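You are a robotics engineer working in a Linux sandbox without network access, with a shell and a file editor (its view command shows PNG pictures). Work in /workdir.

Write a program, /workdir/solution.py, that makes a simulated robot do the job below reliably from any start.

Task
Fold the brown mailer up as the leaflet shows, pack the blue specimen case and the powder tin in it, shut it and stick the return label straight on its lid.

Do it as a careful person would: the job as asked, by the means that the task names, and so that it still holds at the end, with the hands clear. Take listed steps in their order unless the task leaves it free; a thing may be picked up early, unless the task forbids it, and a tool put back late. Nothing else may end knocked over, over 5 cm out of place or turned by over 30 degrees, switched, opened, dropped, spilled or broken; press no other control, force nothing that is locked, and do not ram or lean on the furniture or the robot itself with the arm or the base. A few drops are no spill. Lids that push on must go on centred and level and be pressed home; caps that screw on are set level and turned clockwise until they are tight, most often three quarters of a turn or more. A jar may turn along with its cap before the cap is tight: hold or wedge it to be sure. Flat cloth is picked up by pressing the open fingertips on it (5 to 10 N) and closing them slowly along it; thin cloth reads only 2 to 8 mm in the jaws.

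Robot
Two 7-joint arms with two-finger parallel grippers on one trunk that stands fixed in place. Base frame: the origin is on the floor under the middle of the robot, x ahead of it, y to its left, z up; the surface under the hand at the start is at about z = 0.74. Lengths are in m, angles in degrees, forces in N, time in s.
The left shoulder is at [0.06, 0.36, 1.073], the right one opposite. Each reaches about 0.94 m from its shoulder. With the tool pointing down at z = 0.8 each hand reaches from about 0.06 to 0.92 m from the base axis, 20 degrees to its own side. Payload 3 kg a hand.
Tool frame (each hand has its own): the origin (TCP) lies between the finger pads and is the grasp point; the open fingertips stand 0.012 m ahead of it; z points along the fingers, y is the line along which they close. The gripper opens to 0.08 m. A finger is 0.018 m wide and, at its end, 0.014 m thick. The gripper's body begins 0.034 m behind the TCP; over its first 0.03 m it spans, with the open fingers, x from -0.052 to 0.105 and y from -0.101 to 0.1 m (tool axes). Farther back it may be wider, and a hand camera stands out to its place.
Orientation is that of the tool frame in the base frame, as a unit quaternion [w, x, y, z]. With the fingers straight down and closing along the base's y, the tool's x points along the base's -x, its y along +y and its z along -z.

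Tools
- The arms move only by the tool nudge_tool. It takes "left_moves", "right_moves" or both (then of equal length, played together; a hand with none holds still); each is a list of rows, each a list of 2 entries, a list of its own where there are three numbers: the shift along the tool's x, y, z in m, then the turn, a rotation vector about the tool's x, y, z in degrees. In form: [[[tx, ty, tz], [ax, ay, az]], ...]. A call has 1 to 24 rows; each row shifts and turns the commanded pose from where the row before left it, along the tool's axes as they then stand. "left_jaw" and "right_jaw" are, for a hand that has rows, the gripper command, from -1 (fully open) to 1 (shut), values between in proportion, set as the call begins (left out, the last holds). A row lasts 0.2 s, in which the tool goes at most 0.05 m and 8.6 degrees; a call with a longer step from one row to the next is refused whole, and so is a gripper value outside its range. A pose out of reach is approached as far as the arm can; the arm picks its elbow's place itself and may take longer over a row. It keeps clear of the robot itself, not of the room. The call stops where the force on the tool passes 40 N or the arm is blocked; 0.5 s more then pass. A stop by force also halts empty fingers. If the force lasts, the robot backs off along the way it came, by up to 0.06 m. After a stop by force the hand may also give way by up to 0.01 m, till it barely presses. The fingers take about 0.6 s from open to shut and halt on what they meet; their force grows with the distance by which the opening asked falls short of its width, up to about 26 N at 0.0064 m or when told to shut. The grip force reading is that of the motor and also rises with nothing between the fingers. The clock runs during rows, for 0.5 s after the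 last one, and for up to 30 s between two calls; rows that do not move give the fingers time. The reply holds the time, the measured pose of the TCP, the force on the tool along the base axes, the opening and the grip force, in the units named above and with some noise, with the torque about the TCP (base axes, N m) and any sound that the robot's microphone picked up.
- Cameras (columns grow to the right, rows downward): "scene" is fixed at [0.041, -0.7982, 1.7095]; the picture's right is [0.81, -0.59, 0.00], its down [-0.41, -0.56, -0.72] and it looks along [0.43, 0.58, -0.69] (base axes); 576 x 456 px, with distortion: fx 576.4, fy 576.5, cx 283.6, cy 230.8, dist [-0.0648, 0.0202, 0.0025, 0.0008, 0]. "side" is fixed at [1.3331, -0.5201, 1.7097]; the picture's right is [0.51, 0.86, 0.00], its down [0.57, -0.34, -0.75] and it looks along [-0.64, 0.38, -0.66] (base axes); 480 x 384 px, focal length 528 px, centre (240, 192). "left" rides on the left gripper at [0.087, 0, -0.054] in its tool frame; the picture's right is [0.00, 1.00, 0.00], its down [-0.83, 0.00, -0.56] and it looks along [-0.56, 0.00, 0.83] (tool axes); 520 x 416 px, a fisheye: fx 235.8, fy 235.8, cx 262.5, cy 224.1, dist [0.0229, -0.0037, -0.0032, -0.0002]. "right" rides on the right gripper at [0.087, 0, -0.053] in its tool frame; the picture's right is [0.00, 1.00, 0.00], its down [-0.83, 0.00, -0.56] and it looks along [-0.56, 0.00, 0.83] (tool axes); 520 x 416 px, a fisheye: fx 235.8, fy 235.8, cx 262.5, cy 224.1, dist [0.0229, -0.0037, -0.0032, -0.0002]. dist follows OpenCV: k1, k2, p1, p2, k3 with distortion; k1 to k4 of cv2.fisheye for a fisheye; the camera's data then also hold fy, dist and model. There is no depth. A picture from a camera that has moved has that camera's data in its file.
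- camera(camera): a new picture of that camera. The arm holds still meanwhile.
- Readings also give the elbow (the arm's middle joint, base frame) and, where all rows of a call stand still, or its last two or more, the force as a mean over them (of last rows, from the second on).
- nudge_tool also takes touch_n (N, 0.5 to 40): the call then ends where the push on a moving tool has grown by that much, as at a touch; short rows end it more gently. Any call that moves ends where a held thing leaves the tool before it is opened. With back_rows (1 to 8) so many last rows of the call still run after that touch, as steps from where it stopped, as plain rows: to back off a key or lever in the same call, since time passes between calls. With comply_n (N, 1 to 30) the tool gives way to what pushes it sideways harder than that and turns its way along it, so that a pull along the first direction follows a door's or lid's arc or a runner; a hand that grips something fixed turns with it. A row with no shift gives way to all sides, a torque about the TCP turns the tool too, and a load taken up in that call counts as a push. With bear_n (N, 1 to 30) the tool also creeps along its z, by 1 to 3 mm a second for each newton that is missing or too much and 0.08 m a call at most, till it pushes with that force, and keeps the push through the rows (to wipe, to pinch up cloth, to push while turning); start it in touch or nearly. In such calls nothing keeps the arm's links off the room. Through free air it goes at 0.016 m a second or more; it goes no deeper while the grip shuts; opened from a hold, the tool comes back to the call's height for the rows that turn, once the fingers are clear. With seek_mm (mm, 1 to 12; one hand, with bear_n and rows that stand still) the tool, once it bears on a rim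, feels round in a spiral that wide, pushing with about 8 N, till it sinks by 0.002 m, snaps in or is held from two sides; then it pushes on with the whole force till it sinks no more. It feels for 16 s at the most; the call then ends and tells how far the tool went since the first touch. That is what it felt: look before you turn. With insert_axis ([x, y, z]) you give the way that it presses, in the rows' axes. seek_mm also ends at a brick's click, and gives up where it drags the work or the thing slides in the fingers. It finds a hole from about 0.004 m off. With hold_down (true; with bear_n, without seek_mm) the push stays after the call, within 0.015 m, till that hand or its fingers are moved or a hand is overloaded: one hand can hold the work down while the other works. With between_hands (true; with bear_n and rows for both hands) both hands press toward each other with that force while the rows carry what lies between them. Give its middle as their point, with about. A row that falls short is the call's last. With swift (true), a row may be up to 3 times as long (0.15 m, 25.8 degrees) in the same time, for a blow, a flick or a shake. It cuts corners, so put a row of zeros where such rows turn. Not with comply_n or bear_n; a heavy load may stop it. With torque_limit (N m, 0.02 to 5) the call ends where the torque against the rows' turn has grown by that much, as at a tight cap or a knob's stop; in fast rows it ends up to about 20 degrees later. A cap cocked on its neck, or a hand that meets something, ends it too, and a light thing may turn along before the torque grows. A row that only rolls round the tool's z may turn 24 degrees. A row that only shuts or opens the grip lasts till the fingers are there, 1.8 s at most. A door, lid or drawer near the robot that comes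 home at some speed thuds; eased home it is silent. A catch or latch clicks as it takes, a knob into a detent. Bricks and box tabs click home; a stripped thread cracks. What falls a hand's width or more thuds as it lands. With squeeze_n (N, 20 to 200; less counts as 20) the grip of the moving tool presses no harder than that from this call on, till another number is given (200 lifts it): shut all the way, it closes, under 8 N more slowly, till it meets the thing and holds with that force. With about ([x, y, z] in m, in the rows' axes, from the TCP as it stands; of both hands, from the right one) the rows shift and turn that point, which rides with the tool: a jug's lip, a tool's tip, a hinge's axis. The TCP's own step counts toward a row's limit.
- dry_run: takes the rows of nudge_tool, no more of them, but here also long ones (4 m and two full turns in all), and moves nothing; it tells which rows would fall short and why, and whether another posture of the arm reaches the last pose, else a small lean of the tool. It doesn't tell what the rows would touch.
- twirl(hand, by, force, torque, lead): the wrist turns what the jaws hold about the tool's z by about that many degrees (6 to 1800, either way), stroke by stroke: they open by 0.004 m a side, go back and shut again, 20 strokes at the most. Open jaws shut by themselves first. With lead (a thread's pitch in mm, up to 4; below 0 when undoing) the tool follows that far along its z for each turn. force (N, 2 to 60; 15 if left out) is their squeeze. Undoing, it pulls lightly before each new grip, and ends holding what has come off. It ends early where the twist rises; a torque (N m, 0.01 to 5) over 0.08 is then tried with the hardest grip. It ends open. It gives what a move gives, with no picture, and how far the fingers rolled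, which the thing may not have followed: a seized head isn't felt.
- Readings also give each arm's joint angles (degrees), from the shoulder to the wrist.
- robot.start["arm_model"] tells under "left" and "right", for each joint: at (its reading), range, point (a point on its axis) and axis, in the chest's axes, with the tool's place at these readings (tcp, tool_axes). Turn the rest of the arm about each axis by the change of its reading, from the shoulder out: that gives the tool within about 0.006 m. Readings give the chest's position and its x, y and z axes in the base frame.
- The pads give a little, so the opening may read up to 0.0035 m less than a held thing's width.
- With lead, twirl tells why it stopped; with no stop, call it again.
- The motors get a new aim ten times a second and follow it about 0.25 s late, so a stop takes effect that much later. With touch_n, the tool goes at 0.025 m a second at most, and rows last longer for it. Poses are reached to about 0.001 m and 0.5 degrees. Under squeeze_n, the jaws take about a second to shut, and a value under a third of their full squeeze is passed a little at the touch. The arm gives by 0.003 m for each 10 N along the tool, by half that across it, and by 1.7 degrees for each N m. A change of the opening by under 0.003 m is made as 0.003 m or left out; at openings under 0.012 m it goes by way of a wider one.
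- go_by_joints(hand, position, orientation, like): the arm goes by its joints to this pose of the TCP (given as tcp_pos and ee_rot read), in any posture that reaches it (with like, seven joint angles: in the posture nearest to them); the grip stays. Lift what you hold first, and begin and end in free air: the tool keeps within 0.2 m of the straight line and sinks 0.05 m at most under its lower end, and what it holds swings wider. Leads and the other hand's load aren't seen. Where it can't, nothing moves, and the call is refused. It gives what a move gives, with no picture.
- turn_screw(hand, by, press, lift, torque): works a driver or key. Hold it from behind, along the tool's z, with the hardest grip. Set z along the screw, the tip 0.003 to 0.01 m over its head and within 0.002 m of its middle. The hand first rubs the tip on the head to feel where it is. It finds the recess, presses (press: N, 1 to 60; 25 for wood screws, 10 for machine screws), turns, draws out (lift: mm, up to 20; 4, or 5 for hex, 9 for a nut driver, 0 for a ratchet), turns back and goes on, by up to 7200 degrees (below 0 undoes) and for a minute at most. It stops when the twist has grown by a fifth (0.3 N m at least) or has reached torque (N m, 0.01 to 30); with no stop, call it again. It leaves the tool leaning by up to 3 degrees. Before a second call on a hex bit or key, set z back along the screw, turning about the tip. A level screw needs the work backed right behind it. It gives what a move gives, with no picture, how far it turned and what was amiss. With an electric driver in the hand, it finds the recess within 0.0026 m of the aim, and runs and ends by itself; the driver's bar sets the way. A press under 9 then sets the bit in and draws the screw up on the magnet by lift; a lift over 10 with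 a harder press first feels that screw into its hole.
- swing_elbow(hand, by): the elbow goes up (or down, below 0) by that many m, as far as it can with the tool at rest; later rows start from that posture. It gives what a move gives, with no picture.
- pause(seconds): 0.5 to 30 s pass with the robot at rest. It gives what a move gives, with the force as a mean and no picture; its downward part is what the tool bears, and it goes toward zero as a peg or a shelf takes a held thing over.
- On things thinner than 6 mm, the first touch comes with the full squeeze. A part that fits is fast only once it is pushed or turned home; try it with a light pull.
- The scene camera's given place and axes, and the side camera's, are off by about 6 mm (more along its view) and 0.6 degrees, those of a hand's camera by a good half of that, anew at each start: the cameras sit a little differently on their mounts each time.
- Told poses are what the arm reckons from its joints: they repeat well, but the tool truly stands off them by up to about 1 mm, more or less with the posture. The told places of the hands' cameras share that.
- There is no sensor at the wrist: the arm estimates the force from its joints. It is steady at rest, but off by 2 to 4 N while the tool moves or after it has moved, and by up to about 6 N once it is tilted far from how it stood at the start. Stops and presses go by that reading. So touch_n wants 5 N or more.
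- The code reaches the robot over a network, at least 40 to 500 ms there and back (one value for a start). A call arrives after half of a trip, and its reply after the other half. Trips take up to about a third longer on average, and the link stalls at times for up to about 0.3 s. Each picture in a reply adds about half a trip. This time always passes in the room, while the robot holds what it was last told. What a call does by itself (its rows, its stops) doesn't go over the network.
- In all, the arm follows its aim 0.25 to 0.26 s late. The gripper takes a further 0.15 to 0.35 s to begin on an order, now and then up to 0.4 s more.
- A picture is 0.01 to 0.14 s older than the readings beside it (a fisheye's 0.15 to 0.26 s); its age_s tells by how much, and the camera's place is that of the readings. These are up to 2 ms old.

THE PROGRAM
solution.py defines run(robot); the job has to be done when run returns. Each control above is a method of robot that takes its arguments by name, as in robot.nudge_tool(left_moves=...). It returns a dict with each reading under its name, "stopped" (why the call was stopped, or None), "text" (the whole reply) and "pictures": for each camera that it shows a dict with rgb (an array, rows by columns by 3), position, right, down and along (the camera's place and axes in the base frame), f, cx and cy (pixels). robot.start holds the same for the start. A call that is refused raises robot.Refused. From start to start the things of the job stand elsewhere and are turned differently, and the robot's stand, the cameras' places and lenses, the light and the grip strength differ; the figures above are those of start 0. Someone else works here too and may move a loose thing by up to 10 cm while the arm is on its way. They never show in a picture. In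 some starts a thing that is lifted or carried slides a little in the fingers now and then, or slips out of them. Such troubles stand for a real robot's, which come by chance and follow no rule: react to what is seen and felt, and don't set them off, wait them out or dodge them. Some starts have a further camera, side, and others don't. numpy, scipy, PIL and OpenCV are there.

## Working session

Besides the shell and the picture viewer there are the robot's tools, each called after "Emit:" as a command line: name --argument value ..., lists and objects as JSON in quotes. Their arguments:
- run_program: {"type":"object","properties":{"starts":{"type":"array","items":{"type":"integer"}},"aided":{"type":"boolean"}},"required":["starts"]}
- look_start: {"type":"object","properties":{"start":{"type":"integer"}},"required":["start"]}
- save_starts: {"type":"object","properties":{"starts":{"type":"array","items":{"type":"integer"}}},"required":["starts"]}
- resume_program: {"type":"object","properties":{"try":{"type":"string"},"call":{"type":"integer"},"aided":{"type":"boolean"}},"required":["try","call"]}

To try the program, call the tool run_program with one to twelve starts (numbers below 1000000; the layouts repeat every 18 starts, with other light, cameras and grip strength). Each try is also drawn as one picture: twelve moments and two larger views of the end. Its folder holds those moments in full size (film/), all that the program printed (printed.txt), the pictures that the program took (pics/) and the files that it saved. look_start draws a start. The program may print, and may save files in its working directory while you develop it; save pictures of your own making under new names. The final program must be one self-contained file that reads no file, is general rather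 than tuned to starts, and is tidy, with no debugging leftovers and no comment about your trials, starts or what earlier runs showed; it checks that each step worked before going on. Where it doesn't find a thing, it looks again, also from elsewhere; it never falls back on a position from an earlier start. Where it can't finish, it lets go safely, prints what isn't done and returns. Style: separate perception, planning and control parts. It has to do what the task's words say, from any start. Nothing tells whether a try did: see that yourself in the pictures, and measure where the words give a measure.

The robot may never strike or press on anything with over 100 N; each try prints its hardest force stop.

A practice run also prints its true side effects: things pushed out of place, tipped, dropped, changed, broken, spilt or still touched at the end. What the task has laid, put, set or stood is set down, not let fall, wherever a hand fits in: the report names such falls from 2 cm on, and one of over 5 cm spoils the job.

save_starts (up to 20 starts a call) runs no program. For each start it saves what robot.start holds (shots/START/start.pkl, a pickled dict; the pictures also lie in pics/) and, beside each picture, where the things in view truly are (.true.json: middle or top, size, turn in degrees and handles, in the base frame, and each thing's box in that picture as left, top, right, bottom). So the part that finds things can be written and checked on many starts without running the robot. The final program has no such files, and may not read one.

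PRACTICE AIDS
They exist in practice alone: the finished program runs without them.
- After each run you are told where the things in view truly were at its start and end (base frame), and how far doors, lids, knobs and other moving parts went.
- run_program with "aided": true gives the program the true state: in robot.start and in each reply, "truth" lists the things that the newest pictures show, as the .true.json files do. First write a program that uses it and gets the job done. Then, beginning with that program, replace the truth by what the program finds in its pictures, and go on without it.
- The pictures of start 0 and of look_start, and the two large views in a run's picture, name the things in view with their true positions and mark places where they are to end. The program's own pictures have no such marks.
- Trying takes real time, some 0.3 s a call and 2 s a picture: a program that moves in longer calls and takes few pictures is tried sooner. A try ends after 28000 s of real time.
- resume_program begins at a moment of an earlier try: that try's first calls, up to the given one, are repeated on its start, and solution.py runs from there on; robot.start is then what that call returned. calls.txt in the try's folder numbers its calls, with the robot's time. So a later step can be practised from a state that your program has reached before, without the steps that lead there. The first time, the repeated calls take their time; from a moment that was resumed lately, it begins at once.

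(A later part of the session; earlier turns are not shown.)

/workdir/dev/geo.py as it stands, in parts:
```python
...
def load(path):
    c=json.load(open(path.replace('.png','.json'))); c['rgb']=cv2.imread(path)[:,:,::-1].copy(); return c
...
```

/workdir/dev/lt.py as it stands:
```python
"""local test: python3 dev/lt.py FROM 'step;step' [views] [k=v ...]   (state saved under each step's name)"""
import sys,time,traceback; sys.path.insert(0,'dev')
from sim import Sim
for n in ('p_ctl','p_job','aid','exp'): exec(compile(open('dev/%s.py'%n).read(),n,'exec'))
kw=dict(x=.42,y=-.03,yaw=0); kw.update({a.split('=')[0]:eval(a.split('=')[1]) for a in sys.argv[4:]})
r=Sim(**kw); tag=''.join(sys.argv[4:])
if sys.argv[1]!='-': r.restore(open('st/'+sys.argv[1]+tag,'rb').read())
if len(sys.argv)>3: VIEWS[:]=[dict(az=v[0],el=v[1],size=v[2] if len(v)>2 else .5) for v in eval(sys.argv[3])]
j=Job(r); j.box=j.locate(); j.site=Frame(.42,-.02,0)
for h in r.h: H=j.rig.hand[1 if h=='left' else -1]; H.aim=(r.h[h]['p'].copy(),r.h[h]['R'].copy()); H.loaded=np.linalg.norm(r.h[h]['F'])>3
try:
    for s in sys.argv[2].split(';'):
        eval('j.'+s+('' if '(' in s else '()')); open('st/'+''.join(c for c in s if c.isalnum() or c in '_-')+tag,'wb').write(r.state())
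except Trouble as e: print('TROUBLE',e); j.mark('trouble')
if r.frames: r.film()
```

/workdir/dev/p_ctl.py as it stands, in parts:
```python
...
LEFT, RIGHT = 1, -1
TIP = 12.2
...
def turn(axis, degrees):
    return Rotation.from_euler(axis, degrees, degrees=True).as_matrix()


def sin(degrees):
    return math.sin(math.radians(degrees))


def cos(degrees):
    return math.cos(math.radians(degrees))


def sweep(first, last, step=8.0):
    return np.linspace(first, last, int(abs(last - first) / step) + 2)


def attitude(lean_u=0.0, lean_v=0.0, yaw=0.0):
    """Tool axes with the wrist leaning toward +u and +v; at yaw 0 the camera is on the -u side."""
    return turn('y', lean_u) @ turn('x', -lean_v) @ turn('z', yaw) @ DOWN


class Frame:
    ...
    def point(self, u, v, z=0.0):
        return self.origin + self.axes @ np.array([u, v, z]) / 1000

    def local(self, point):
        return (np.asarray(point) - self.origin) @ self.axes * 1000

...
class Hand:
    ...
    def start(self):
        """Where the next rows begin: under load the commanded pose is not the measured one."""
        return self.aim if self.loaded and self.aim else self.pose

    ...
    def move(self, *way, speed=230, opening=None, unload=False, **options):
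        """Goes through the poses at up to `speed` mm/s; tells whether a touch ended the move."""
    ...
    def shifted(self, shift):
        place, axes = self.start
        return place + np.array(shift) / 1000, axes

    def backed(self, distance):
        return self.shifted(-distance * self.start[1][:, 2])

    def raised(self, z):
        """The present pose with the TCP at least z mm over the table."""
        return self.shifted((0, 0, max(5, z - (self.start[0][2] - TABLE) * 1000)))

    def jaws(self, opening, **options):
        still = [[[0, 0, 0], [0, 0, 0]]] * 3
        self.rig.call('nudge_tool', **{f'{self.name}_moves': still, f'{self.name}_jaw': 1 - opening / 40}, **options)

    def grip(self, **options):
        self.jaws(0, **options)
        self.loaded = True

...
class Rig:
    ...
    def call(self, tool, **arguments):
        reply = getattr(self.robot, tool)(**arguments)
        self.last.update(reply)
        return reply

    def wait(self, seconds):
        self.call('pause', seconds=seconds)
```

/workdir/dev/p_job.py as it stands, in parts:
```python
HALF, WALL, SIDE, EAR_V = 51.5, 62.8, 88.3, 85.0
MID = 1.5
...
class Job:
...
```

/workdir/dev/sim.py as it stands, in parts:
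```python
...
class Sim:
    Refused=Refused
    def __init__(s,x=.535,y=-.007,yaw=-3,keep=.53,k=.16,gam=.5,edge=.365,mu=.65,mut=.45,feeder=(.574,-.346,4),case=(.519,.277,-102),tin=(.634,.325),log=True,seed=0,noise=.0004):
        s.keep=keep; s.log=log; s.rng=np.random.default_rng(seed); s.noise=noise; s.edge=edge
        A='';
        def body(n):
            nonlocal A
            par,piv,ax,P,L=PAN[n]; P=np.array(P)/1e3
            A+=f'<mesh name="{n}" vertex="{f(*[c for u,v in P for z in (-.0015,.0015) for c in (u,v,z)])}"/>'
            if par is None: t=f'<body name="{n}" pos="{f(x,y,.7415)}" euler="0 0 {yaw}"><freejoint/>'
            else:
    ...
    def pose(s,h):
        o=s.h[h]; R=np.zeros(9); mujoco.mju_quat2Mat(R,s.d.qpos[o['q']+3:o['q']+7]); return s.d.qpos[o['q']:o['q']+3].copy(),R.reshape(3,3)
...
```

View /workdir/v/a.png

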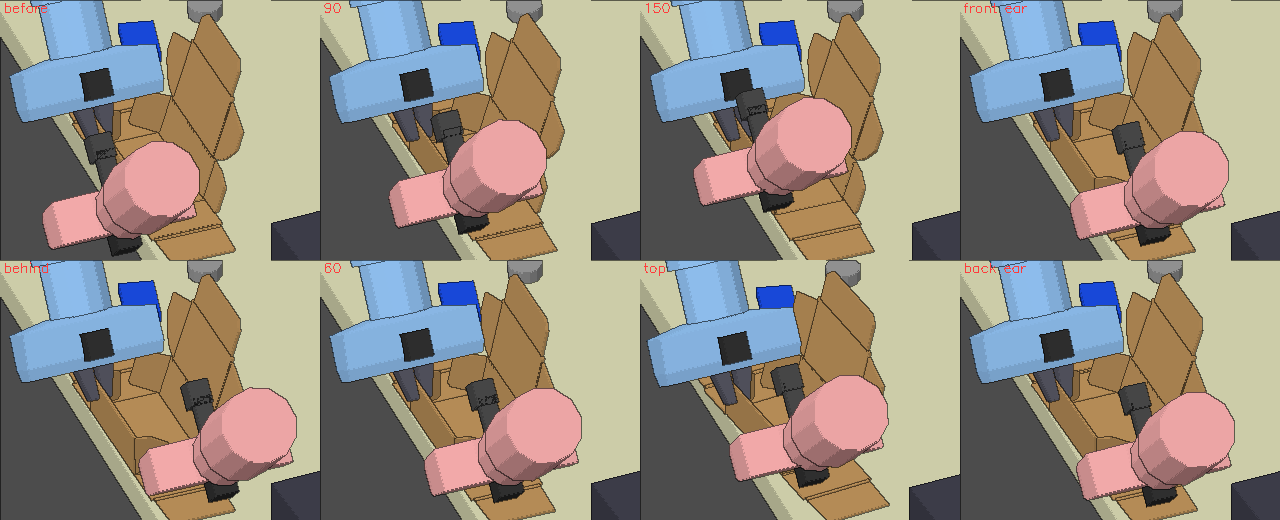

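```bash
cd /workdir; cat > dev/exp.py <<'EOF'
def _brace(self,side=LEFT,lean=86,F=14):
    hand=self.rig.hand[side]
    hand.jaws(40); hand.move(hand.backed(70),unload=True)
    box=self.box=self.locate(); A=self.angles
    axes=attitude(0,lean*side,90*side)
    at=lambda u,v,z: box.pose(u,v*side,z,axes,(-9.2,0,TIP))
    hand.move(at(0,150,110),at(6,79,80),opening=80); self.mark('near')
    hand.move(at(6,79,58),speed=15,touch_n=6); self.mark('touch'); print(np.round(box.local(hand.pose[0]),1))
    hand.loaded=True
    down=(hand.pose[1].T@(0,0,-1)).tolist()
    for opening,du in ((80,0),(68,-4),(58,-2),(50,0),(43,0),(36,0),(30,0),(38,0)):
        t=hand.pose[1].T@box.axes@(du/1000,0,0)
        rows=[[t.tolist(),[0,0,0]]]+[[[0,0,0],[0,0,0]]]*6
        self.rig.call('nudge_tool',**{hand.name+'_moves':rows,hand.name+'_jaw':1-opening/40},bear_n=F,insert_axis=down); self.mark('o%d'%opening); print(np.round(box.local(hand.pose[0]),1))
    hand.aim=None
def _wrap(self,side=RIGHT):
    box = self.box
    hand = self.rig.hand[side]
    at = lambda v, z, lean, opening: box.pose(-4, v * side, z, attitude(0, lean * side), (0, side * opening / 2, TIP))
    hand.move(at(255, 110, 45, 55), opening=55)
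    hand.move(at(250, 45, 45, 55), speed=200)
    hand.move(at(130, 48, 45, 55), speed=100); self.mark('half')
    hand.move(at(90, 48, 45, 55), speed=60); self.mark('over')
    before = 55
    for v, z, lean, opening in ((90.5, 42, 30, 55), (90.5, 34, 15, 42), (90.5, 28, 6, 28), (90.5, 26, 0, 18), (90.5, 26, 0, 10)):
        hand.move(at(v, z, lean, opening), opening=before, speed=40); self.mark(str(opening))
        before = opening
    hand.grip(); self.mark('pinch'); print(self.rig.last['text'][-100:])
    still=[[[0,0,0],[0,0,0]]]*15
    r=self.rig.call('nudge_tool',**{hand.name+'_moves':still},bear_n=25); self.mark('bear'); print(r['text'][-100:])
Job.brace=_brace; Job.wrap=_wrap
EOF
time python3 dev/lt.py lift_side-1 "brace;wrap" "[(-150,25,.45)]"
```

```text
near       t154 [ 0.422 -0.027  0.742] -90.3 tilt 0.1 fw=73 bw=70 lfe=78 lbe=62 rfe=78 rbe=65 row=43 rwt=16 gap299
       front wall~L f 52.0, L body~L lid wing 0.8
touch      t155 [ 0.422 -0.027  0.742] -90.3 tilt 0.1 fw=73 bw=70 lfe=78 lbe=62 rfe=78 rbe=65 row=43 rwt=16 gap300
       L f~L front ear 5.5, L back ear~L f 2.8
[ 6.  90.7 75. ]
o80        t157 [ 0.422 -0.027  0.742] -90.3 tilt 0.1 fw=73 bw=70 lfe=77 lbe=60 rfe=78 rbe=65 row=43 rwt=16 gap300
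       L f~L front ear 7.7, L back ear~L f 6.5
[ 6.1 91.2 74.7]
o68        t159 [ 0.422 -0.027  0.742] -90.3 tilt 0.1 fw=75 bw=78 lfe=77 lbe=61 rfe=78 rbe=69 row=38 rwt=15 gap300
       L f~L front ear 9.4, L back ear~L f 7.1
[ 2.1 91.1 74.4]
o58        t161 [ 0.422 -0.027  0.742] -90.2 tilt 0.1 fw=78 bw=80 lfe=76 lbe=60 rfe=78 rbe=73 row=40 rwt=15 gap300
       L f~L front ear 11.0, L back ear~L f 5.3
[ 0.2 91.1 74.1]
o50        t163 [ 0.422 -0.028  0.742] -90.2 tilt 0.1 fw=82 bw=82 lfe=76 lbe=60 rfe=78 rbe=75 row=38 rwt=15 gap300
       L f~L front ear 9.6, L back ear~L f 7.7
[ 0.2 91.  73.5]
o43        t165 [ 0.421 -0.028  0.742] -90.6 tilt 0.1 fw=85 bw=70 lfe=75 lbe=61 rfe=79 rbe=65 row=42 rwt=15 gap300
       L f~L front ear 14.2, L back ear~L f 4.1
[ 0.5 91.  72.1]
o36        t167 [ 0.42  -0.029  0.742] -91.3 tilt 0.1 fw=88 bw=70 lfe=74 lbe=60 rfe=83 rbe=64 row=41 rwt=15 gap300
       L f~L front ear 14.3
[ 0.5 90.9 71.1]
o30        t169 [ 0.419 -0.029  0.742] -92.0 tilt 0.1 fw=91 bw=71 lfe=73 lbe=59 rfe=86 rbe=65 row=42 rwt=15 gap300
       L f~L front ear 14.7, L back ear~L f 2.6
[ 0.5 90.9 70.2]
o38        t171 [ 0.418 -0.03   0.742] -92.7 tilt 0.1 fw=88 bw=70 lfe=73 lbe=60 rfe=82 rbe=64 row=41 rwt=15 gap300
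       L f~L front ear 19.2, L back ear~L f 4.9
[ 0.5 90.9 71.3]
half       t176 [ 0.414 -0.032  0.742] -95.0 tilt 0.1 fw=88 bw=66 lfe=70 lbe=59 rfe=88 rbe=84 row=78 rwt=39 riw=27 gap162
       L f~L front ear 15.0, R f~R inner wall 1.5, L back ear~L f 3.0
over       t177 [ 0.413 -0.02   0.742] -95.2 tilt 0.2 fw=88 bw=62 lfe=94 lbe=62 rfe=90 rbe=92 row=90 rwt=34 riw=31 gap124
       L f~L front ear 16.0, L back ear~L f 6.3, R f~R inner wall 1.2, R f~R outer wall 12.3
55         t178 [ 0.413 -0.02   0.742] -95.0 tilt 0.1 fw=89 bw=62 lfe=95 lbe=62 rfe=90 rbe=92 row=90 rwt=43 riw=45 gap107
       L f~L front ear 11.3, L back ear~L f 3.8, R f~R outer wall 11.9, R f~R inner wall 1.3
42         t179 [ 0.413 -0.02   0.742] -95.2 tilt 0.1 fw=89 bw=62 lfe=96 lbe=60 rfe=89 rbe=87 row=86 rwt=60 riw=61 gap69
       L f~L front ear 11.7, L back ear~L f 3.6, R f~R outer wall 8.0, R f~R inner wall 1.7
28         t180 [ 0.412 -0.02   0.742] -95.4 tilt 0.1 fw=90 bw=62 lfe=96 lbe=59 rfe=89 rbe=89 row=88 rwt=54 riw=88 gap61
       L f~L front ear 11.5, L back ear~L f 3.2, R f~R outer wall 11.9, R f~R inner wall 4.0
18         t181 [ 0.412 -0.023  0.742] -94.8 tilt 0.1 fw=90 bw=62 lfe=85 lbe=57 rfe=90 rbe=90 row=89 rwt=46 riw=108 gap59
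       L f~L front ear 13.2, L back ear~L f 2.4, R f~R inner wall 12.3, R f~R outer wall 14.8
10         t182 [ 0.411 -0.024  0.742] -94.3 tilt 0.1 fw=90 bw=62 lfe=76 lbe=55 rfe=90 rbe=90 row=90 rwt=47 riw=114 gap64
       L f~L front ear 14.6, L back ear~L f 12.3, R f~R outer wall 34.4, R f~R inner wall 23.3
pinch      t183 [ 0.411 -0.023  0.742] -94.4 tilt 0.1 fw=90 bw=62 lfe=77 lbe=55 rfe=90 rbe=90 row=90 rwt=50 riw=114 gap64
       L f~L front ear 8.4, L back ear~L f 5.0, R f~R outer wall 30.7, R f~R inner wall 28.0

bear       t186 [ 0.411 -0.023  0.742] -94.5 tilt 0.1 fw=90 bw=62 lfe=76 lbe=54 rfe=90 rbe=90 row=90 rwt=52 riw=114 gap63
       L f~L front ear 11.3, L back ear~L f 9.4, R f~R outer wall 42.3, R f~R inner wall 27.2

real	0m8.945s
user	0m9.074s
sys	0m0.056s
```

View /workdir/v/a.png

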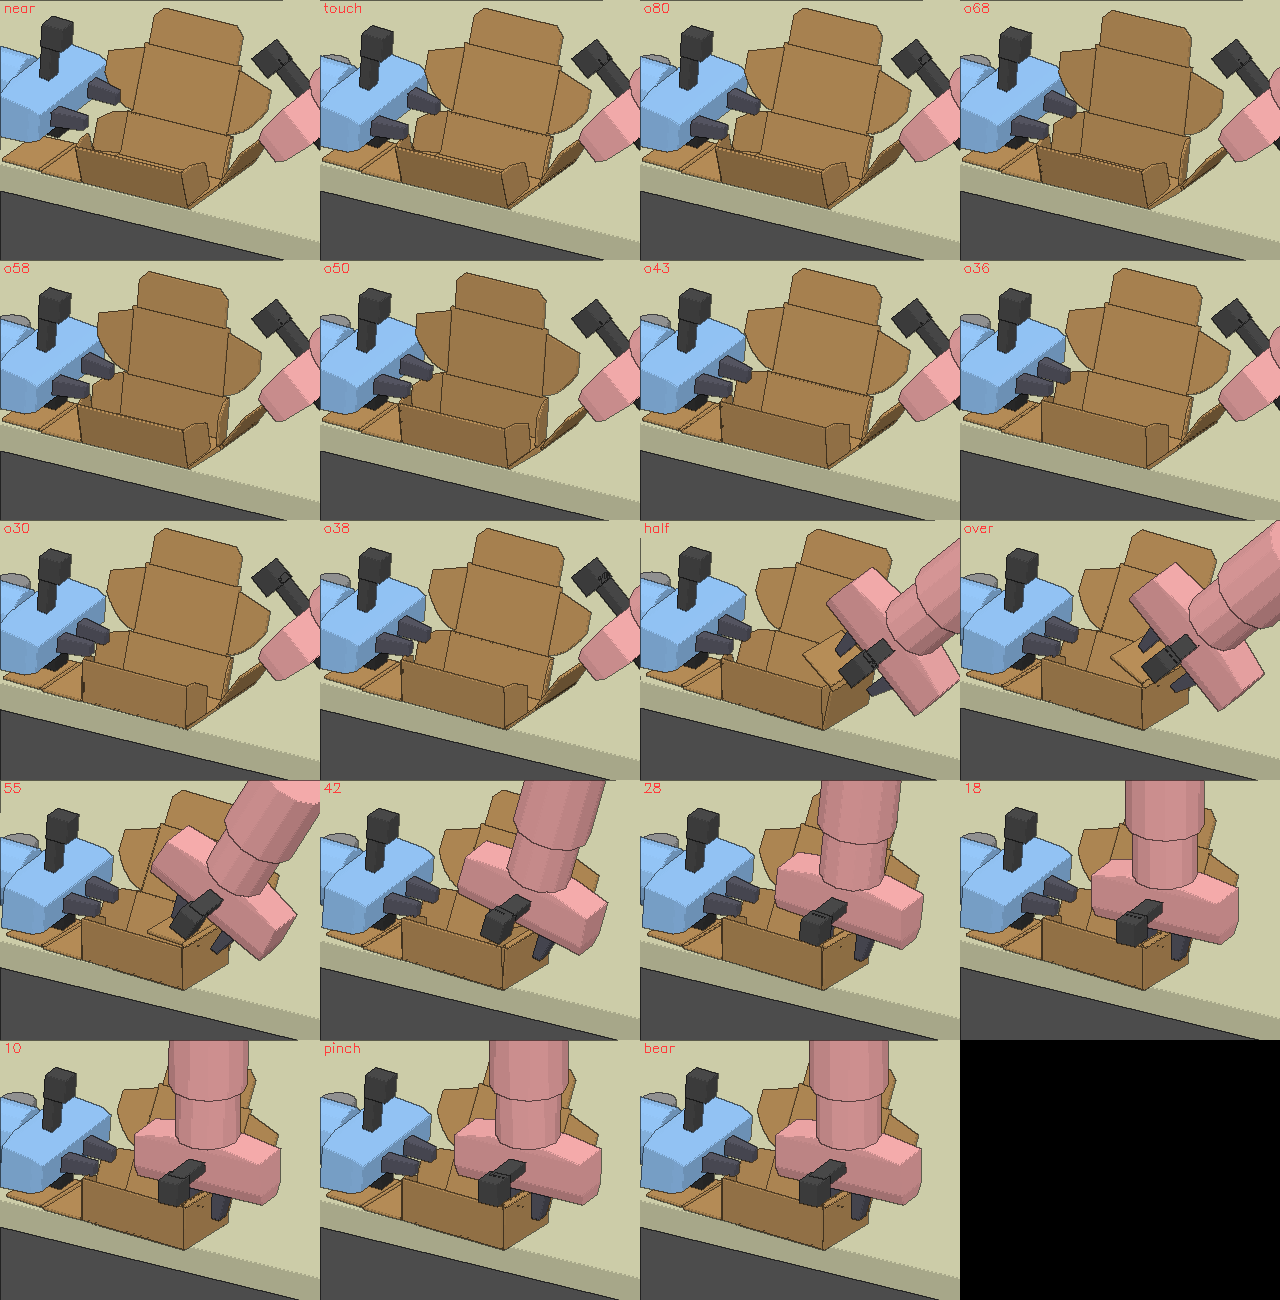

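```bash
cd /workdir; sed -i 's/keep=.53,k=.16/keep=.56,k=.16/' dev/sim.py; cat >> dev/exp.py <<'EOF'
def _hold(self,side,lean=8,v=50,z=46,tilt=0):
    box=self.box=self.locate()
    hand=self.rig.hand[side]
    axes=attitude(-tilt,lean*side,-90*side)
    at=lambda z: box.pose(-HALF-z*sin(tilt),v*side,z,axes,(0,0,0))
    hand.move(hand.raised(150),box.pose(-70,v*side,150,axes),at(110),opening=50,unload=True)
    hand.move(at(z),speed=150)
    hand.grip()
    hand.move(hand.shifted((0,0,-3)),speed=20); self.mark('holding')
def _brace2(self,side=LEFT,lean=86,F=14,du=0,dv=0,roll=0):
    hand=self.rig.hand[side]
    box=self.box=self.locate(); A=self.angles
    axes=attitude(roll,lean*side,90*side)
    at=lambda u,v,z: box.pose(u+du,v*side+dv,z,axes,(-9.2,0,TIP))
    phi=90-A['back wall']; depth=23*sin(A['left back ear'])
    corner=lambda p:(HALF+60*sin(p)-depth*cos(p),MID+60*cos(p)+depth*sin(p))
    u0=corner(phi)[0]-34
    hand.move(at(0,170,90),at(u0,120,74),at(u0,79,74),opening=49); self.mark('near')
    hand.move(at(u0,79,58),speed=15,touch_n=6); self.mark('touch'); print(np.round(box.local(hand.pose[0]),1))
    hand.loaded=True
    down=(hand.pose[1].T@(0,0,-1)).tolist()
    R=hand.pose[1].T@box.axes/1000
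    P=[corner(p) for p in np.linspace(phi,0,15)]
    rows=[[[0,0,0],[0,0,0]]]*3+[[(R@(b[0]-a[0],0,b[1]-a[1])).tolist(),[0,0,0]] for a,b in zip(P,P[1:])]+[[[0,0,0],[0,0,0]]]*3
    self.rig.call('nudge_tool',**{hand.name+'_moves':rows},bear_n=F,insert_axis=down); self.mark('drag'); print(np.round(box.local(hand.pose[0]),1))
    hand.aim=None
    self.rig.call('nudge_tool',**{hand.name+'_moves':rows[:3]*3},bear_n=22,insert_axis=down); self.mark('press')
    h=self.rig.hand[-side]; h.jaws(40); self.mark('loose'); h.move(h.raised(150),unload=True); h.move(h.shifted((-20,-150,0)))
Job.hold=_hold; Job.brace2=_brace2
EOF
time python3 dev/lt.py - "take_front_wall;back_wall;front_wall;hold(1,35,60,53);ears(-1);lift_side(-1)" "[(-150,25,.45)]" x=.535 yaw=-3 | grep -v '^   '| cut -c1-150 | tail -22
```

```text
0          t54 [ 0.422 -0.02   0.742] -90.1 tilt 0.1 fw=34 bw=78 gap300
hold       t58 [ 0.422 -0.02   0.742] -90.1 tilt 0.1 fw=34 bw=78 gap165
88         t61 [ 0.422 -0.02   0.742] -89.9 tilt 0.1 fw=88 bw=78 gap140
behind     t66 [ 0.422 -0.02   0.742] -89.9 tilt 0.0 fw=50 bw=78 gap93
143        t73 [ 0.424 -0.02   0.742] -89.3 tilt 0.1 fw=136 bw=78 gap70
free       t76 [ 0.425 -0.02   0.742] -89.2 tilt 0.0 fw=77 bw=77 gap92
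holding    t81 [ 0.425 -0.019  0.742] -89.3 tilt 0.1 fw=90 bw=79 gap28
before     t86 [ 0.425 -0.019  0.742] -89.4 tilt 0.1 fw=90 bw=79 gap144
90         t89 [ 0.426 -0.018  0.742] -88.9 tilt 0.1 fw=90 bw=79 rfe=86 gap105
150        t92 [ 0.424 -0.019  0.742] -90.0 tilt 0.1 fw=90 bw=79 rfe=147 gap83
front ear  t95 [ 0.425 -0.018  0.742] -89.5 tilt 0.1 fw=90 bw=79 rfe=84 gap185
behind     t96 [ 0.425 -0.018  0.742] -89.4 tilt 0.1 fw=90 bw=79 rfe=84 gap146
60         t98 [ 0.425 -0.018  0.742] -89.4 tilt 0.1 fw=90 bw=83 rfe=84 rbe=54 gap120
top        t101 [ 0.426 -0.017  0.742] -88.4 tilt 0.2 fw=90 bw=86 rfe=84 rbe=115 gap84
back ear   t104 [ 0.425 -0.018  0.742] -88.9 tilt 0.1 fw=90 bw=79 rfe=84 rbe=66 gap197
rolled     t107 [ 0.426 -0.014  0.746] -88.5 tilt 3.2 fw=76 bw=79 low=3 rfe=84 rbe=66 gap264
under      t109 [ 0.426 -0.017  0.742] -88.7 tilt 0.1 fw=76 bw=79 rfe=84 rbe=66 gap213
arc        t111 [ 0.425 -0.018  0.742] -88.9 tilt 0.1 fw=76 bw=79 rfe=84 rbe=66 gap173
low        t113 [ 0.425 -0.018  0.742] -89.0 tilt 0.1 fw=76 bw=79 rfe=84 rbe=66 gap152
60         t114 [ 0.425 -0.018  0.742] -89.1 tilt 0.1 fw=76 bw=79 rfe=84 rbe=66 gap139
up         t116 [ 0.426 -0.017  0.742] -88.2 tilt 0.8 fw=76 bw=75 l=-3 rfe=84 rbe=66 rlw=13 gap119
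back       t118 [ 0.425 -0.018  0.742] -89.2 tilt 0.1 fw=76 bw=79 rfe=84 rbe=66 gap264
real	0m32.888s
user	0m33.040s
sys	0m0.048s
```

```bash
cd /workdir; cat > dev/e8.py <<'EOF'
import json,glob,numpy as np,pickle
for s in range(18):
    T={}
    for f in glob.glob('shots/%d/pics/*.true.json'%s):
        for t in json.load(open(f))['things']: T[t['name']]=t
    g=lambda n:(lambda t:'%.3f %6.3f %4.0f'%(*(t.get('centre') or t.get('top'))[:2],t['yaw']))(T[n]) if n in T else ' '*17
    st=pickle.load(open('shots/%d/start.pkl'%s,'rb'))
    print('%2d'%s,'M',g('brown mailer'),'| C',g('blue specimen case'),'| T',g('powder tin'),'| F',g('label feeder'),'| L',g('return label'),list(st['pictures']).count('side'),np.round(st['chest position'],3) if 'chest position' in st else '')
print(st.keys())
EOF
python3 dev/e8.py; cat dev/geo.py
```

```text
 0 M 0.535 -0.007  -93 | C 0.519  0.277 -102 | T 0.634  0.325  -96 | F 0.574 -0.346  -86 | L 0.531 -0.348  -86 1 [ 0.    -0.     1.073]
 1 M 0.562 -0.078  -59 | C 0.580  0.231 -116 | T 0.715  0.282  -90 | F 0.661 -0.352  -76 | L 0.619 -0.363  -76 1 [-0.    -0.     1.073]
 2 M 0.579  0.091 -131 | C 0.536  0.357  -88 | T 0.662  0.394  -84 | F 0.606 -0.266  -92 | L 0.563 -0.264  -92 1 [-0.     0.     1.073]
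 3 M 0.525 -0.052 -110 | C 0.484  0.300  -71 | T 0.635  0.352 -103 | F 0.578 -0.311  -80 | L 0.536 -0.319  -80 1 [-0.     0.     1.073]
 4 M 0.583 -0.022  -88 | C 0.539  0.280 -106 | T 0.678  0.240  -88 | F 0.647 -0.372  -83 | L 0.605 -0.377  -83 1 [-0.     0.     1.073]
 5 M 0.512 -0.076  -64 | C 0.513  0.238  -57 | T 0.636  0.304 -111 | F 0.592 -0.373  -94 | L 0.549 -0.370  -94 1 [-0.     0.     1.073]
 6 M 0.563  0.092  -93 | C 0.526  0.421  -94 | T 0.701  0.422 -114 | F 0.644 -0.219  -95 | L 0.601 -0.215  -95 1 [-0.     0.     1.073]
 7 M 0.570 -0.049  -91 | C 0.552  0.262 -121 | T 0.689  0.281  -68 | F 0.659 -0.394 -107 | L 0.618 -0.381 -107 1 [-0.     0.     1.073]
 8 M 0.520 -0.008  -63 | C 0.501  0.318  -71 | T 0.635  0.350  -67 | F 0.591 -0.336 -121 | L 0.554 -0.314 -121 1 [-0.    -0.     1.073]
 9 M 0.563  0.151 -118 | C 0.544  0.389  -95 | T 0.702  0.395  -60 | F                   | L 0.624 -0.185 -120 1 [-0.    -0.     1.073]
10 M 0.542 -0.048 -106 | C 0.508  0.288  -77 | T 0.656  0.321 -121 | F 0.570 -0.344  -82 | L 0.528 -0.351  -82 1 [0.    0.    1.073]
11 M 0.587 -0.006 -110 | C 0.643  0.397  -63 | T 0.749  0.349 -127 | F 0.713 -0.261  -96 | L 0.670 -0.256  -96 1 [ 0.    -0.     1.073]
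12 M 0.544 -0.036 -106 | C 0.473  0.268 -117 | T 0.636  0.225 -101 | F 0.591 -0.360  -75 | L 0.549 -0.371  -75 1 [ 0.    -0.     1.073]
13 M 0.512  0.032 -126 | C 0.537  0.293 -109 | T 0.631  0.298  -65 | F 0.612 -0.316  -90 | L 0.569 -0.316  -90 1 [0.    0.    1.073]
14 M 0.495 -0.035  -95 | C 0.518  0.273  -87 | T 0.621  0.270  -93 | F 0.590 -0.387  -85 | L 0.547 -0.391  -85 1 [0.    0.    1.073]
15 M 0.548  0.141 -118 | C 0.470  0.399  -75 | T 0.641  0.444  -81 | F 0.606 -0.225 -101 | L 0.564 -0.217 -101 1 [-0.     0.     1.073]
16 M 0.481 -0.010  -66 | C 0.486  0.364 -113 | T 0.634  0.398 -109 | F 0.572 -0.295  -94 | L 0.529 -0.293  -94 1 [-0.    -0.     1.073]
17 M 0.496  0.005  -95 | C 0.503  0.294  -82 | T 0.635  0.308 -122 | F 0.584 -0.334  -73 | L 0.543 -0.346  -73 1 [-0.     0.     1.073]
dict_keys(['stopped', 'text', 'clock', 'left_tcp_pos', 'left_ee_rot', 'left_ft_force', 'left_wrist_torque', 'left_gripper_width', 'left_grasp_force', 'left_joint angles', 'left_elbow', 'right_tcp_pos', 'right_ee_rot', 'right_ft_force', 'right_wrist_torque', 'right_gripper_width', 'right_grasp_force', 'right_joint angles', 'right_elbow', 'chest position', 'chest axes', 'pictures', 'arm_model'])
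import numpy as np, cv2, json, pickle
from scipy.spatial.transform import Rotation as Rot
def project(cam, P):
    P=np.asarray(P,float); sh=P.shape[:-1]
    d=P.reshape(-1,3)-np.asarray(cam['position'])
    x=d@np.asarray(cam['right']); y=d@np.asarray(cam['down']); z=d@np.asarray(cam['along'])
    f=cam['f']; fy=cam.get('fy',f); k=cam.get('dist'); m=cam.get('model')
    if m=='fisheye':
        r=np.hypot(x,y); th=np.arctan2(r,z); t2=th*th
        td=th*(1+t2*(k[0]+t2*(k[1]+t2*(k[2]+t2*k[3]))))
        s=td/np.maximum(r,1e-9); u=x*s; v=y*s
    else:
        z=np.maximum(z,1e-3); u=x/z; v=y/z
        if k is not None:
            r2=u*u+v*v; g=1+r2*(k[0]+r2*(k[1]+r2*k[4]))
            u,v=u*g+2*k[2]*u*v+k[3]*(r2+2*u*u), v*g+k[2]*(r2+2*v*v)+2*k[3]*u*v
    return np.stack([cam['cx']+f*u,cam['cy']+fy*v],-1).reshape(sh+(2,))
def rays(cam, uv):
    uv=np.asarray(uv,float).reshape(-1,2)
    f=cam['f']; fy=cam.get('fy',f); k=cam.get('dist'); m=cam.get('model')
    u=(uv[:,0]-cam['cx'])/f; v=(uv[:,1]-cam['cy'])/fy
    if m=='fisheye':
        td=np.hypot(u,v); th=td.copy()
        for _ in range(12):
            t2=th*th; th=td/(1+t2*(k[0]+t2*(k[1]+t2*(k[2]+t2*k[3]))))
        s=np.sin(th)/np.maximum(td,1e-9); d=np.stack([u*s,v*s,np.cos(th)],-1)
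    else:
        x,y=u.copy(),v.copy()
        if k is not None:
            for _ in range(10):
                r2=x*x+y*y; g=1+r2*(k[0]+r2*(k[1]+r2*k[4]))
                x=(u-2*k[2]*x*y-k[3]*(r2+2*x*x))/g; y=(v-k[2]*(r2+2*y*y)-2*k[3]*x*y)/g
        d=np.stack([x,y,np.ones_like(x)],-1); d/=np.linalg.norm(d,axis=1,keepdims=True)
    return d@np.array([cam['right'],cam['down'],cam['along']])
def on_plane(cam,uv,z):
    d=rays(cam,uv); p=np.asarray(cam['position']); return p+d*((z-p[2])/d[:,2])[:,None]
def tri(cams,uvs):
    A=np.zeros((3,3)); b=np.zeros(3)
    for c,uv in zip(cams,uvs):
        d=rays(c,uv)[0]; M=np.eye(3)-np.outer(d,d); A+=M; b+=M@np.asarray(c['position'])
    return np.linalg.solve(A,b)
def load(path):
    c=json.load(open(path.replace('.png','.json'))); c['rgb']=cv2.imread(path)[:,:,::-1].copy(); return c
def warp(cam,o,ex,ey,w,h):
    j,i=np.meshgrid(np.arange(w),np.arange(h))
    P=np.asarray(o)+j[...,None]*np.asarray(ex)+i[...,None]*np.asarray(ey)
    uv=project(cam,P).astype(np.float32)
    return cv2.remap(cam['rgb'],uv[...,0],uv[...,1],cv2.INTER_CUBIC)
def save(p,rgb): cv2.imwrite(p,np.ascontiguousarray(rgb[:,:,::-1]))
```

```bash
cd /workdir; cat >> dev/exp.py <<'EOF'
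def swung(box,pose,u,by):
    spin = box.axes @ turn('y', by) @ box.axes.T
    hinge = box.point(u, 0, MID)
    return hinge + spin @ (pose[0] - hinge), spin @ pose[1]
def _lift(self,side,lean=12):
    box = self.box
    hand, holder = self.rig.hand[side], self.rig.hand[-side]
    axes = attitude(0, 45 * side, 90 * side)
    at = lambda v, z: box.pose(-36, v * side, z, axes, (9, -side*47, TIP))
    held = holder.start
    hand.move(at(236, 70), opening=80)
    holder.move(*[swung(box, held, HALF, a) for a in (6,12,18,24)], speed=100); self.mark('pitched')
    hand.move(at(236, 18), at(202, 18), at(196, 45), speed=120); self.mark('under')
    holder.move(*[swung(box, held, HALF, a) for a in (18,12,6,0)], swung(box, held, -HALF, -lean), speed=80); self.mark('down')
    arc = lambda radius, first, last: [at(SIDE + radius * cos(a) + 1.5 * sin(a), radius * sin(a)) for a in sweep(first, last, 10)]
    hand.move(*arc(112, 25, 50), *arc(106, 55, 68), speed=100); self.mark('arc')
    hand.move(at(142, 72), at(145, 46), at(135, 32), speed=100); self.mark('low')
    hand.move(*arc(55, 36, 60), speed=80); self.mark('60')
    hand.move(*arc(55, 60, 89), speed=60); self.rig.wait(1); self.mark('up')
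    hand.move(at(140, 40), at(200, 70), at(220, 130), speed=150); self.mark('back')
Job.lift=_lift
EOF
cat > lt.sh <<'EOF'
#!/bin/bash
cd /workdir; python3 dev/lt.py "$@" 2>&1 | cut -c1-190
EOF
chmod +x lt.sh; cp "st/ears-1x=.535yaw=-3" st/A; ./lt.sh A "lift(-1);hold(-1,0,40,50,2);let_go(1);ears(1)" "[(-150,25,.5)]"
```

```text
pitched    t106 [ 0.429 -0.018  0.762] -89.2 tilt 22.5 fw=91 bw=75 rfe=84 rbe=66 gap255
       front wall~L f 52.0
under      t108 [ 0.429 -0.018  0.762] -89.3 tilt 22.5 fw=91 bw=74 rfe=84 rbe=66 row=9 rwt=6 riw=6 gap214
       front wall~L f 52.0, R f~R inner wall 0.6
down       t109 [ 0.425 -0.018  0.742] -89.1 tilt 0.1 fw=78 bw=79 rfe=84 rbe=66 row=18 rwt=8 riw=7 gap211
       front wall~L f 52.0, R f~R inner wall 0.5
arc        t111 [ 0.425 -0.018  0.742] -89.1 tilt 0.1 fw=78 bw=71 rfe=84 rbe=75 row=57 rwt=16 riw=12 gap170
       front wall~L f 52.0, R f~R inner wall 0.9
low        t113 [ 0.425 -0.018  0.742] -89.2 tilt 0.1 fw=78 bw=74 rfe=84 rbe=68 row=41 rwt=12 riw=5 gap149
       front wall~L f 52.0, R f~R inner wall 1.1, R body~R inner wall 0.4
60         t114 [ 0.425 -0.018  0.742] -89.1 tilt 0.1 fw=78 bw=70 rfe=84 rbe=75 row=59 rwt=7 gap136
       front wall~L f 52.0, R body~R inner wall 0.4, R f~R outer wall 1.5
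up         t116 [ 0.425 -0.018  0.742] -89.0 tilt 0.1 fw=78 bw=72 rfe=89 rbe=89 row=88 rwt=7 gap115
       front wall~L f 52.0, R f~R outer wall 2.1
back       t118 [ 0.425 -0.018  0.742] -89.3 tilt 0.1 fw=78 bw=76 rfe=84 rbe=72 row=46 rwt=7 gap262
       front wall~L f 52.0, R f~R outer wall 1.3, R body~R inner wall 0.1
holding    t127 [ 0.428 -0.015  0.742] -86.3 tilt 0.1 fw=80 bw=74 rfe=84 rbe=71 row=46 rwt=7 gap28
       front wall~L f 53.4, front wall~R f 52.5
before     t137 [ 0.425 -0.018  0.742] -88.9 tilt 0.1 fw=88 bw=75 rfe=84 rbe=71 row=45 rwt=6 gap87
       front wall~L f 52.1, front wall~R f 52.4
90         t140 [ 0.426 -0.018  0.742] -89.4 tilt 0.1 fw=88 bw=75 lfe=88 rfe=84 rbe=71 row=45 rwt=6 gap48
       front wall~R f 52.0, L f~L front ear 1.7
150        t143 [ 0.424 -0.018  0.742] -88.7 tilt 0.1 fw=88 bw=75 lfe=146 rfe=84 rbe=71 row=45 rwt=6 gap18
       front wall~R f 52.0, L f~L front ear 3.4
front ear  t146 [ 0.425 -0.018  0.742] -89.0 tilt 0.1 fw=88 bw=75 lfe=84 rfe=84 rbe=71 row=45 rwt=6 gap127
       front wall~R f 52.0, L f~L front ear 3.1
behind     t147 [ 0.425 -0.018  0.742] -89.1 tilt 0.1 fw=88 bw=75 lfe=84 rfe=84 rbe=71 row=45 rwt=6 gap96
       front wall~R f 52.0
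60         t149 [ 0.425 -0.018  0.742] -89.1 tilt 0.1 fw=88 bw=75 lfe=84 lbe=57 rfe=84 rbe=71 row=44 rwt=6 gap63
       front wall~R f 52.0, L back ear~L f 1.4
top        t152 [ 0.425 -0.019  0.742] -89.6 tilt 0.1 fw=88 bw=75 lfe=84 lbe=117 rfe=84 rbe=70 row=45 rwt=6 gap26
       front wall~R f 52.0, L back ear~L f 2.8, L body~L lid wing 2.2
back ear   t155 [ 0.425 -0.019  0.742] -89.5 tilt 0.1 fw=88 bw=74 lfe=84 lbe=68 rfe=84 rbe=70 row=45 rwt=6 gap139
       front wall~R f 52.1, L back ear~L f 2.4, L body~L lid wing 0.2
```

View /workdir/v/a.png

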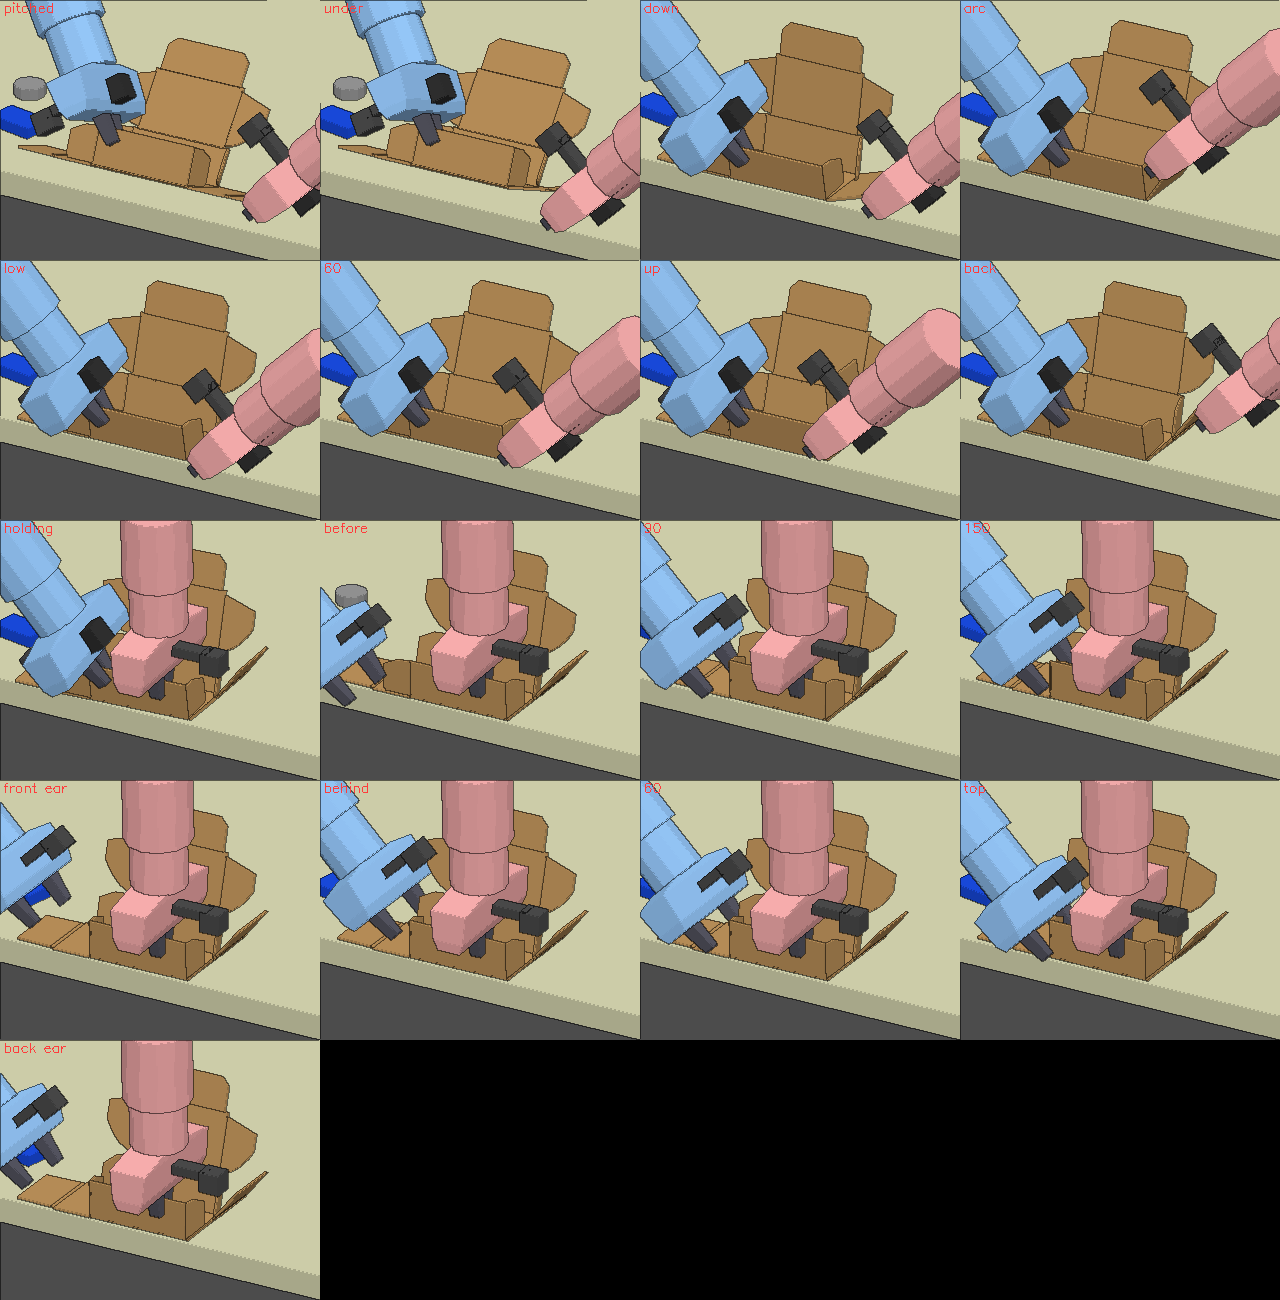

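```bash
cd /workdir; sed -i 's/^    held = holder.start$/    held = self.held = holder.start/; s/^    hand.move(at(140, 40), at(200, 70), at(220, 130), speed=150); self.mark(.back.)$/&\n    holder.move(swung(box, held, -HALF, -2), speed=60)/' dev/exp.py; ./lt.sh A "lift(-1);hold(-1,4,56,52,2);let_go(1);ears(1)" "[]" | tail -20; ./lt.sh ears1 "brace2;wrap" "[(-150,25,.45)]"
```

```text
back       t118 [ 0.425 -0.018  0.742] -89.3 tilt 0.1 fw=78 bw=76 rfe=84 rbe=72 row=46 rwt=7 gap262
       front wall~L f 52.0, R f~R outer wall 1.3, R body~R inner wall 0.1
holding    t128 [ 0.425 -0.018  0.742] -89.3 tilt 0.1 fw=88 bw=75 rfe=84 rbe=71 row=44 rwt=5 gap49
       front wall~L f 52.0, R cam~R inner wall 0.1, front wall~R f 52.0
before     t139 [ 0.425 -0.018  0.742] -89.2 tilt 0.1 fw=88 bw=75 rfe=84 rbe=71 row=44 rwt=5 gap107
       front wall~L f 52.0, front wall~R f 52.0, R cam~R inner wall 0.1
90         t141 [ 0.426 -0.018  0.742] -89.7 tilt 0.1 fw=88 bw=75 lfe=88 rfe=84 rbe=71 row=44 rwt=5 gap68
       front wall~R f 52.0, R cam~R inner wall 0.1, L f~L front ear 2.0
150        t144 [ 0.424 -0.018  0.742] -88.7 tilt 0.1 fw=88 bw=75 lfe=146 rfe=84 rbe=71 row=44 rwt=5 gap42
       front wall~R f 52.0, L f~L front ear 3.5, R cam~R inner wall 0.1
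front ear  t147 [ 0.425 -0.018  0.742] -89.1 tilt 0.1 fw=88 bw=75 lfe=83 rfe=84 rbe=71 row=44 rwt=5 gap147
       front wall~R f 52.0, L f~L front ear 2.9, R cam~R inner wall 0.1
behind     t149 [ 0.425 -0.018  0.742] -89.1 tilt 0.1 fw=88 bw=75 lfe=83 rfe=84 rbe=71 row=44 rwt=5 gap115
       front wall~R f 52.0, R cam~R inner wall 0.1
60         t151 [ 0.425 -0.018  0.742] -89.1 tilt 0.1 fw=88 bw=76 lfe=83 lbe=57 rfe=84 rbe=71 row=44 rwt=5 gap85
       front wall~R f 52.0, R cam~R inner wall 0.1, L back ear~L f 1.5
top        t154 [ 0.426 -0.019  0.742] -89.7 tilt 0.1 fw=88 bw=75 lfe=83 lbe=117 rfe=84 rbe=71 row=45 rwt=5 gap47
       front wall~R f 52.0, L back ear~L f 3.0, L body~L lid wing 2.0, R cam~R inner wall 0.1
back ear   t156 [ 0.425 -0.019  0.742] -89.4 tilt 0.1 fw=88 bw=74 lfe=83 lbe=67 rfe=84 rbe=70 row=45 rwt=5 gap159
       front wall~R f 52.1, L back ear~L f 2.4, L body~L lid wing 0.4, R cam~R inner wall 0.1
near       t158 [ 0.426 -0.019  0.744] -90.1 tilt 2.8 fw=90 bw=75 lfe=83 lbe=67 llw=-4 rfe=85 rbe=70 row=44 rwt=5 gap86
       front wall~R f 53.7, L body~L lid wing 6.6
touch      t159 [ 0.425 -0.019  0.742] -89.5 tilt 0.1 fw=88 bw=75 lfe=83 lbe=67 rfe=84 rbe=70 row=45 rwt=5 gap87
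       front wall~R f 52.1, L body~L lid wing 2.3, R cam~R inner wall 0.1, L back ear~L f 7.0
[14.  90.5 74.5]
drag       t164 [ 0.425 -0.018  0.742] -89.0 tilt 0.1 fw=88 bw=85 lfe=80 lbe=67 rfe=84 rbe=80 row=45 rwt=5 gap87
       front wall~R f 52.0, L back ear~L f 14.1, L f~L front ear 11.0, R cam~R inner wall 0.1
[-3.  90.8 72.4]
press      t166 [ 0.424 -0.019  0.742] -88.9 tilt 0.1 fw=88 bw=83 lfe=78 lbe=65 rfe=84 rbe=78 row=45 rwt=6 gap87
       front wall~R f 52.0, L f~L front ear 13.5, L back ear~L f 13.6, R cam~R inner wall 0.1
loose      t167 [ 0.424 -0.019  0.742] -88.9 tilt 0.1 fw=87 bw=83 lfe=79 lbe=66 rfe=84 rbe=78 row=43 rwt=6 gap86
       front wall~R f 52.0, L f~L front ear 11.5, L back ear~L f 13.2, R cam~R inner wall 0.1
half       t175 [ 0.424 -0.019  0.742] -89.0 tilt 0.1 fw=87 bw=83 lfe=80 lbe=66 rfe=89 rbe=88 row=83 rwt=23 riw=11 gap162
       L f~L front ear 11.7, L back ear~L f 11.9, R f~R inner wall 1.3
over       t177 [ 0.424 -0.019  0.742] -89.1 tilt 0.1 fw=87 bw=83 lfe=80 lbe=66 rfe=89 rbe=89 row=89 rwt=40 riw=27 gap123
       L f~L front ear 11.7, L back ear~L f 10.9, R f~R inner wall 1.4, R f~R outer wall 1.8
55         t178 [ 0.424 -0.019  0.742] -89.1 tilt 0.1 fw=87 bw=84 lfe=80 lbe=66 rfe=89 rbe=89 row=88 rwt=49 riw=43 gap105
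       L f~L front ear 11.7, L back ear~L f 10.7, R f~R inner wall 1.0, R f~R outer wall 2.1
42         t179 [ 0.424 -0.019  0.742] -89.2 tilt 0.1 fw=87 bw=84 lfe=80 lbe=65 rfe=88 rbe=88 row=83 rwt=59 riw=63 gap71
       L f~L front ear 12.6, L back ear~L f 12.9, R f~R inner wall 2.1
28         t179 [ 0.424 -0.019  0.742] -89.3 tilt 0.1 fw=87 bw=84 lfe=80 lbe=65 rfe=89 rbe=89 row=88 rwt=68 riw=76 gap61
       L f~L front ear 12.7, L back ear~L f 10.4, R f~R inner wall 5.1, R f~R outer wall 4.6
18         t180 [ 0.424 -0.019  0.742] -89.3 tilt 0.1 fw=87 bw=84 lfe=80 lbe=65 rfe=89 rbe=89 row=89 rwt=77 riw=84 gap58
       L f~L front ear 12.4, L back ear~L f 12.6, R f~R inner wall 3.1
10         t181 [ 0.424 -0.019  0.742] -89.3 tilt 0.2 fw=87 bw=84 lfe=81 lbe=66 rfe=90 rbe=89 row=89 rwt=77 riw=96 gap62
       L f~L front ear 12.1, L back ear~L f 10.6, R f~R inner wall 2.7
pinch      t182 [ 0.424 -0.019  0.742] -89.3 tilt 0.4 fw=87 bw=84 lfe=82 lbe=66 rfe=90 rbe=90 row=90 rwt=79 riw=102 gap62
       L f~L front ear 12.2, L back ear~L f 10.0, R f~R inner wall 27.2, R f~R outer wall 25.8
a click
bear       t185 [ 0.424 -0.018  0.742] -89.5 tilt 0.1 fw=87 bw=85 lfe=82 lbe=64 rfe=90 rbe=89 row=89 rwt=88 riw=92 gap62
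       L f~L front ear 15.1, L back ear~L f 11.2, R f~R outer wall 26.9, R f~R inner wall 30.3
```

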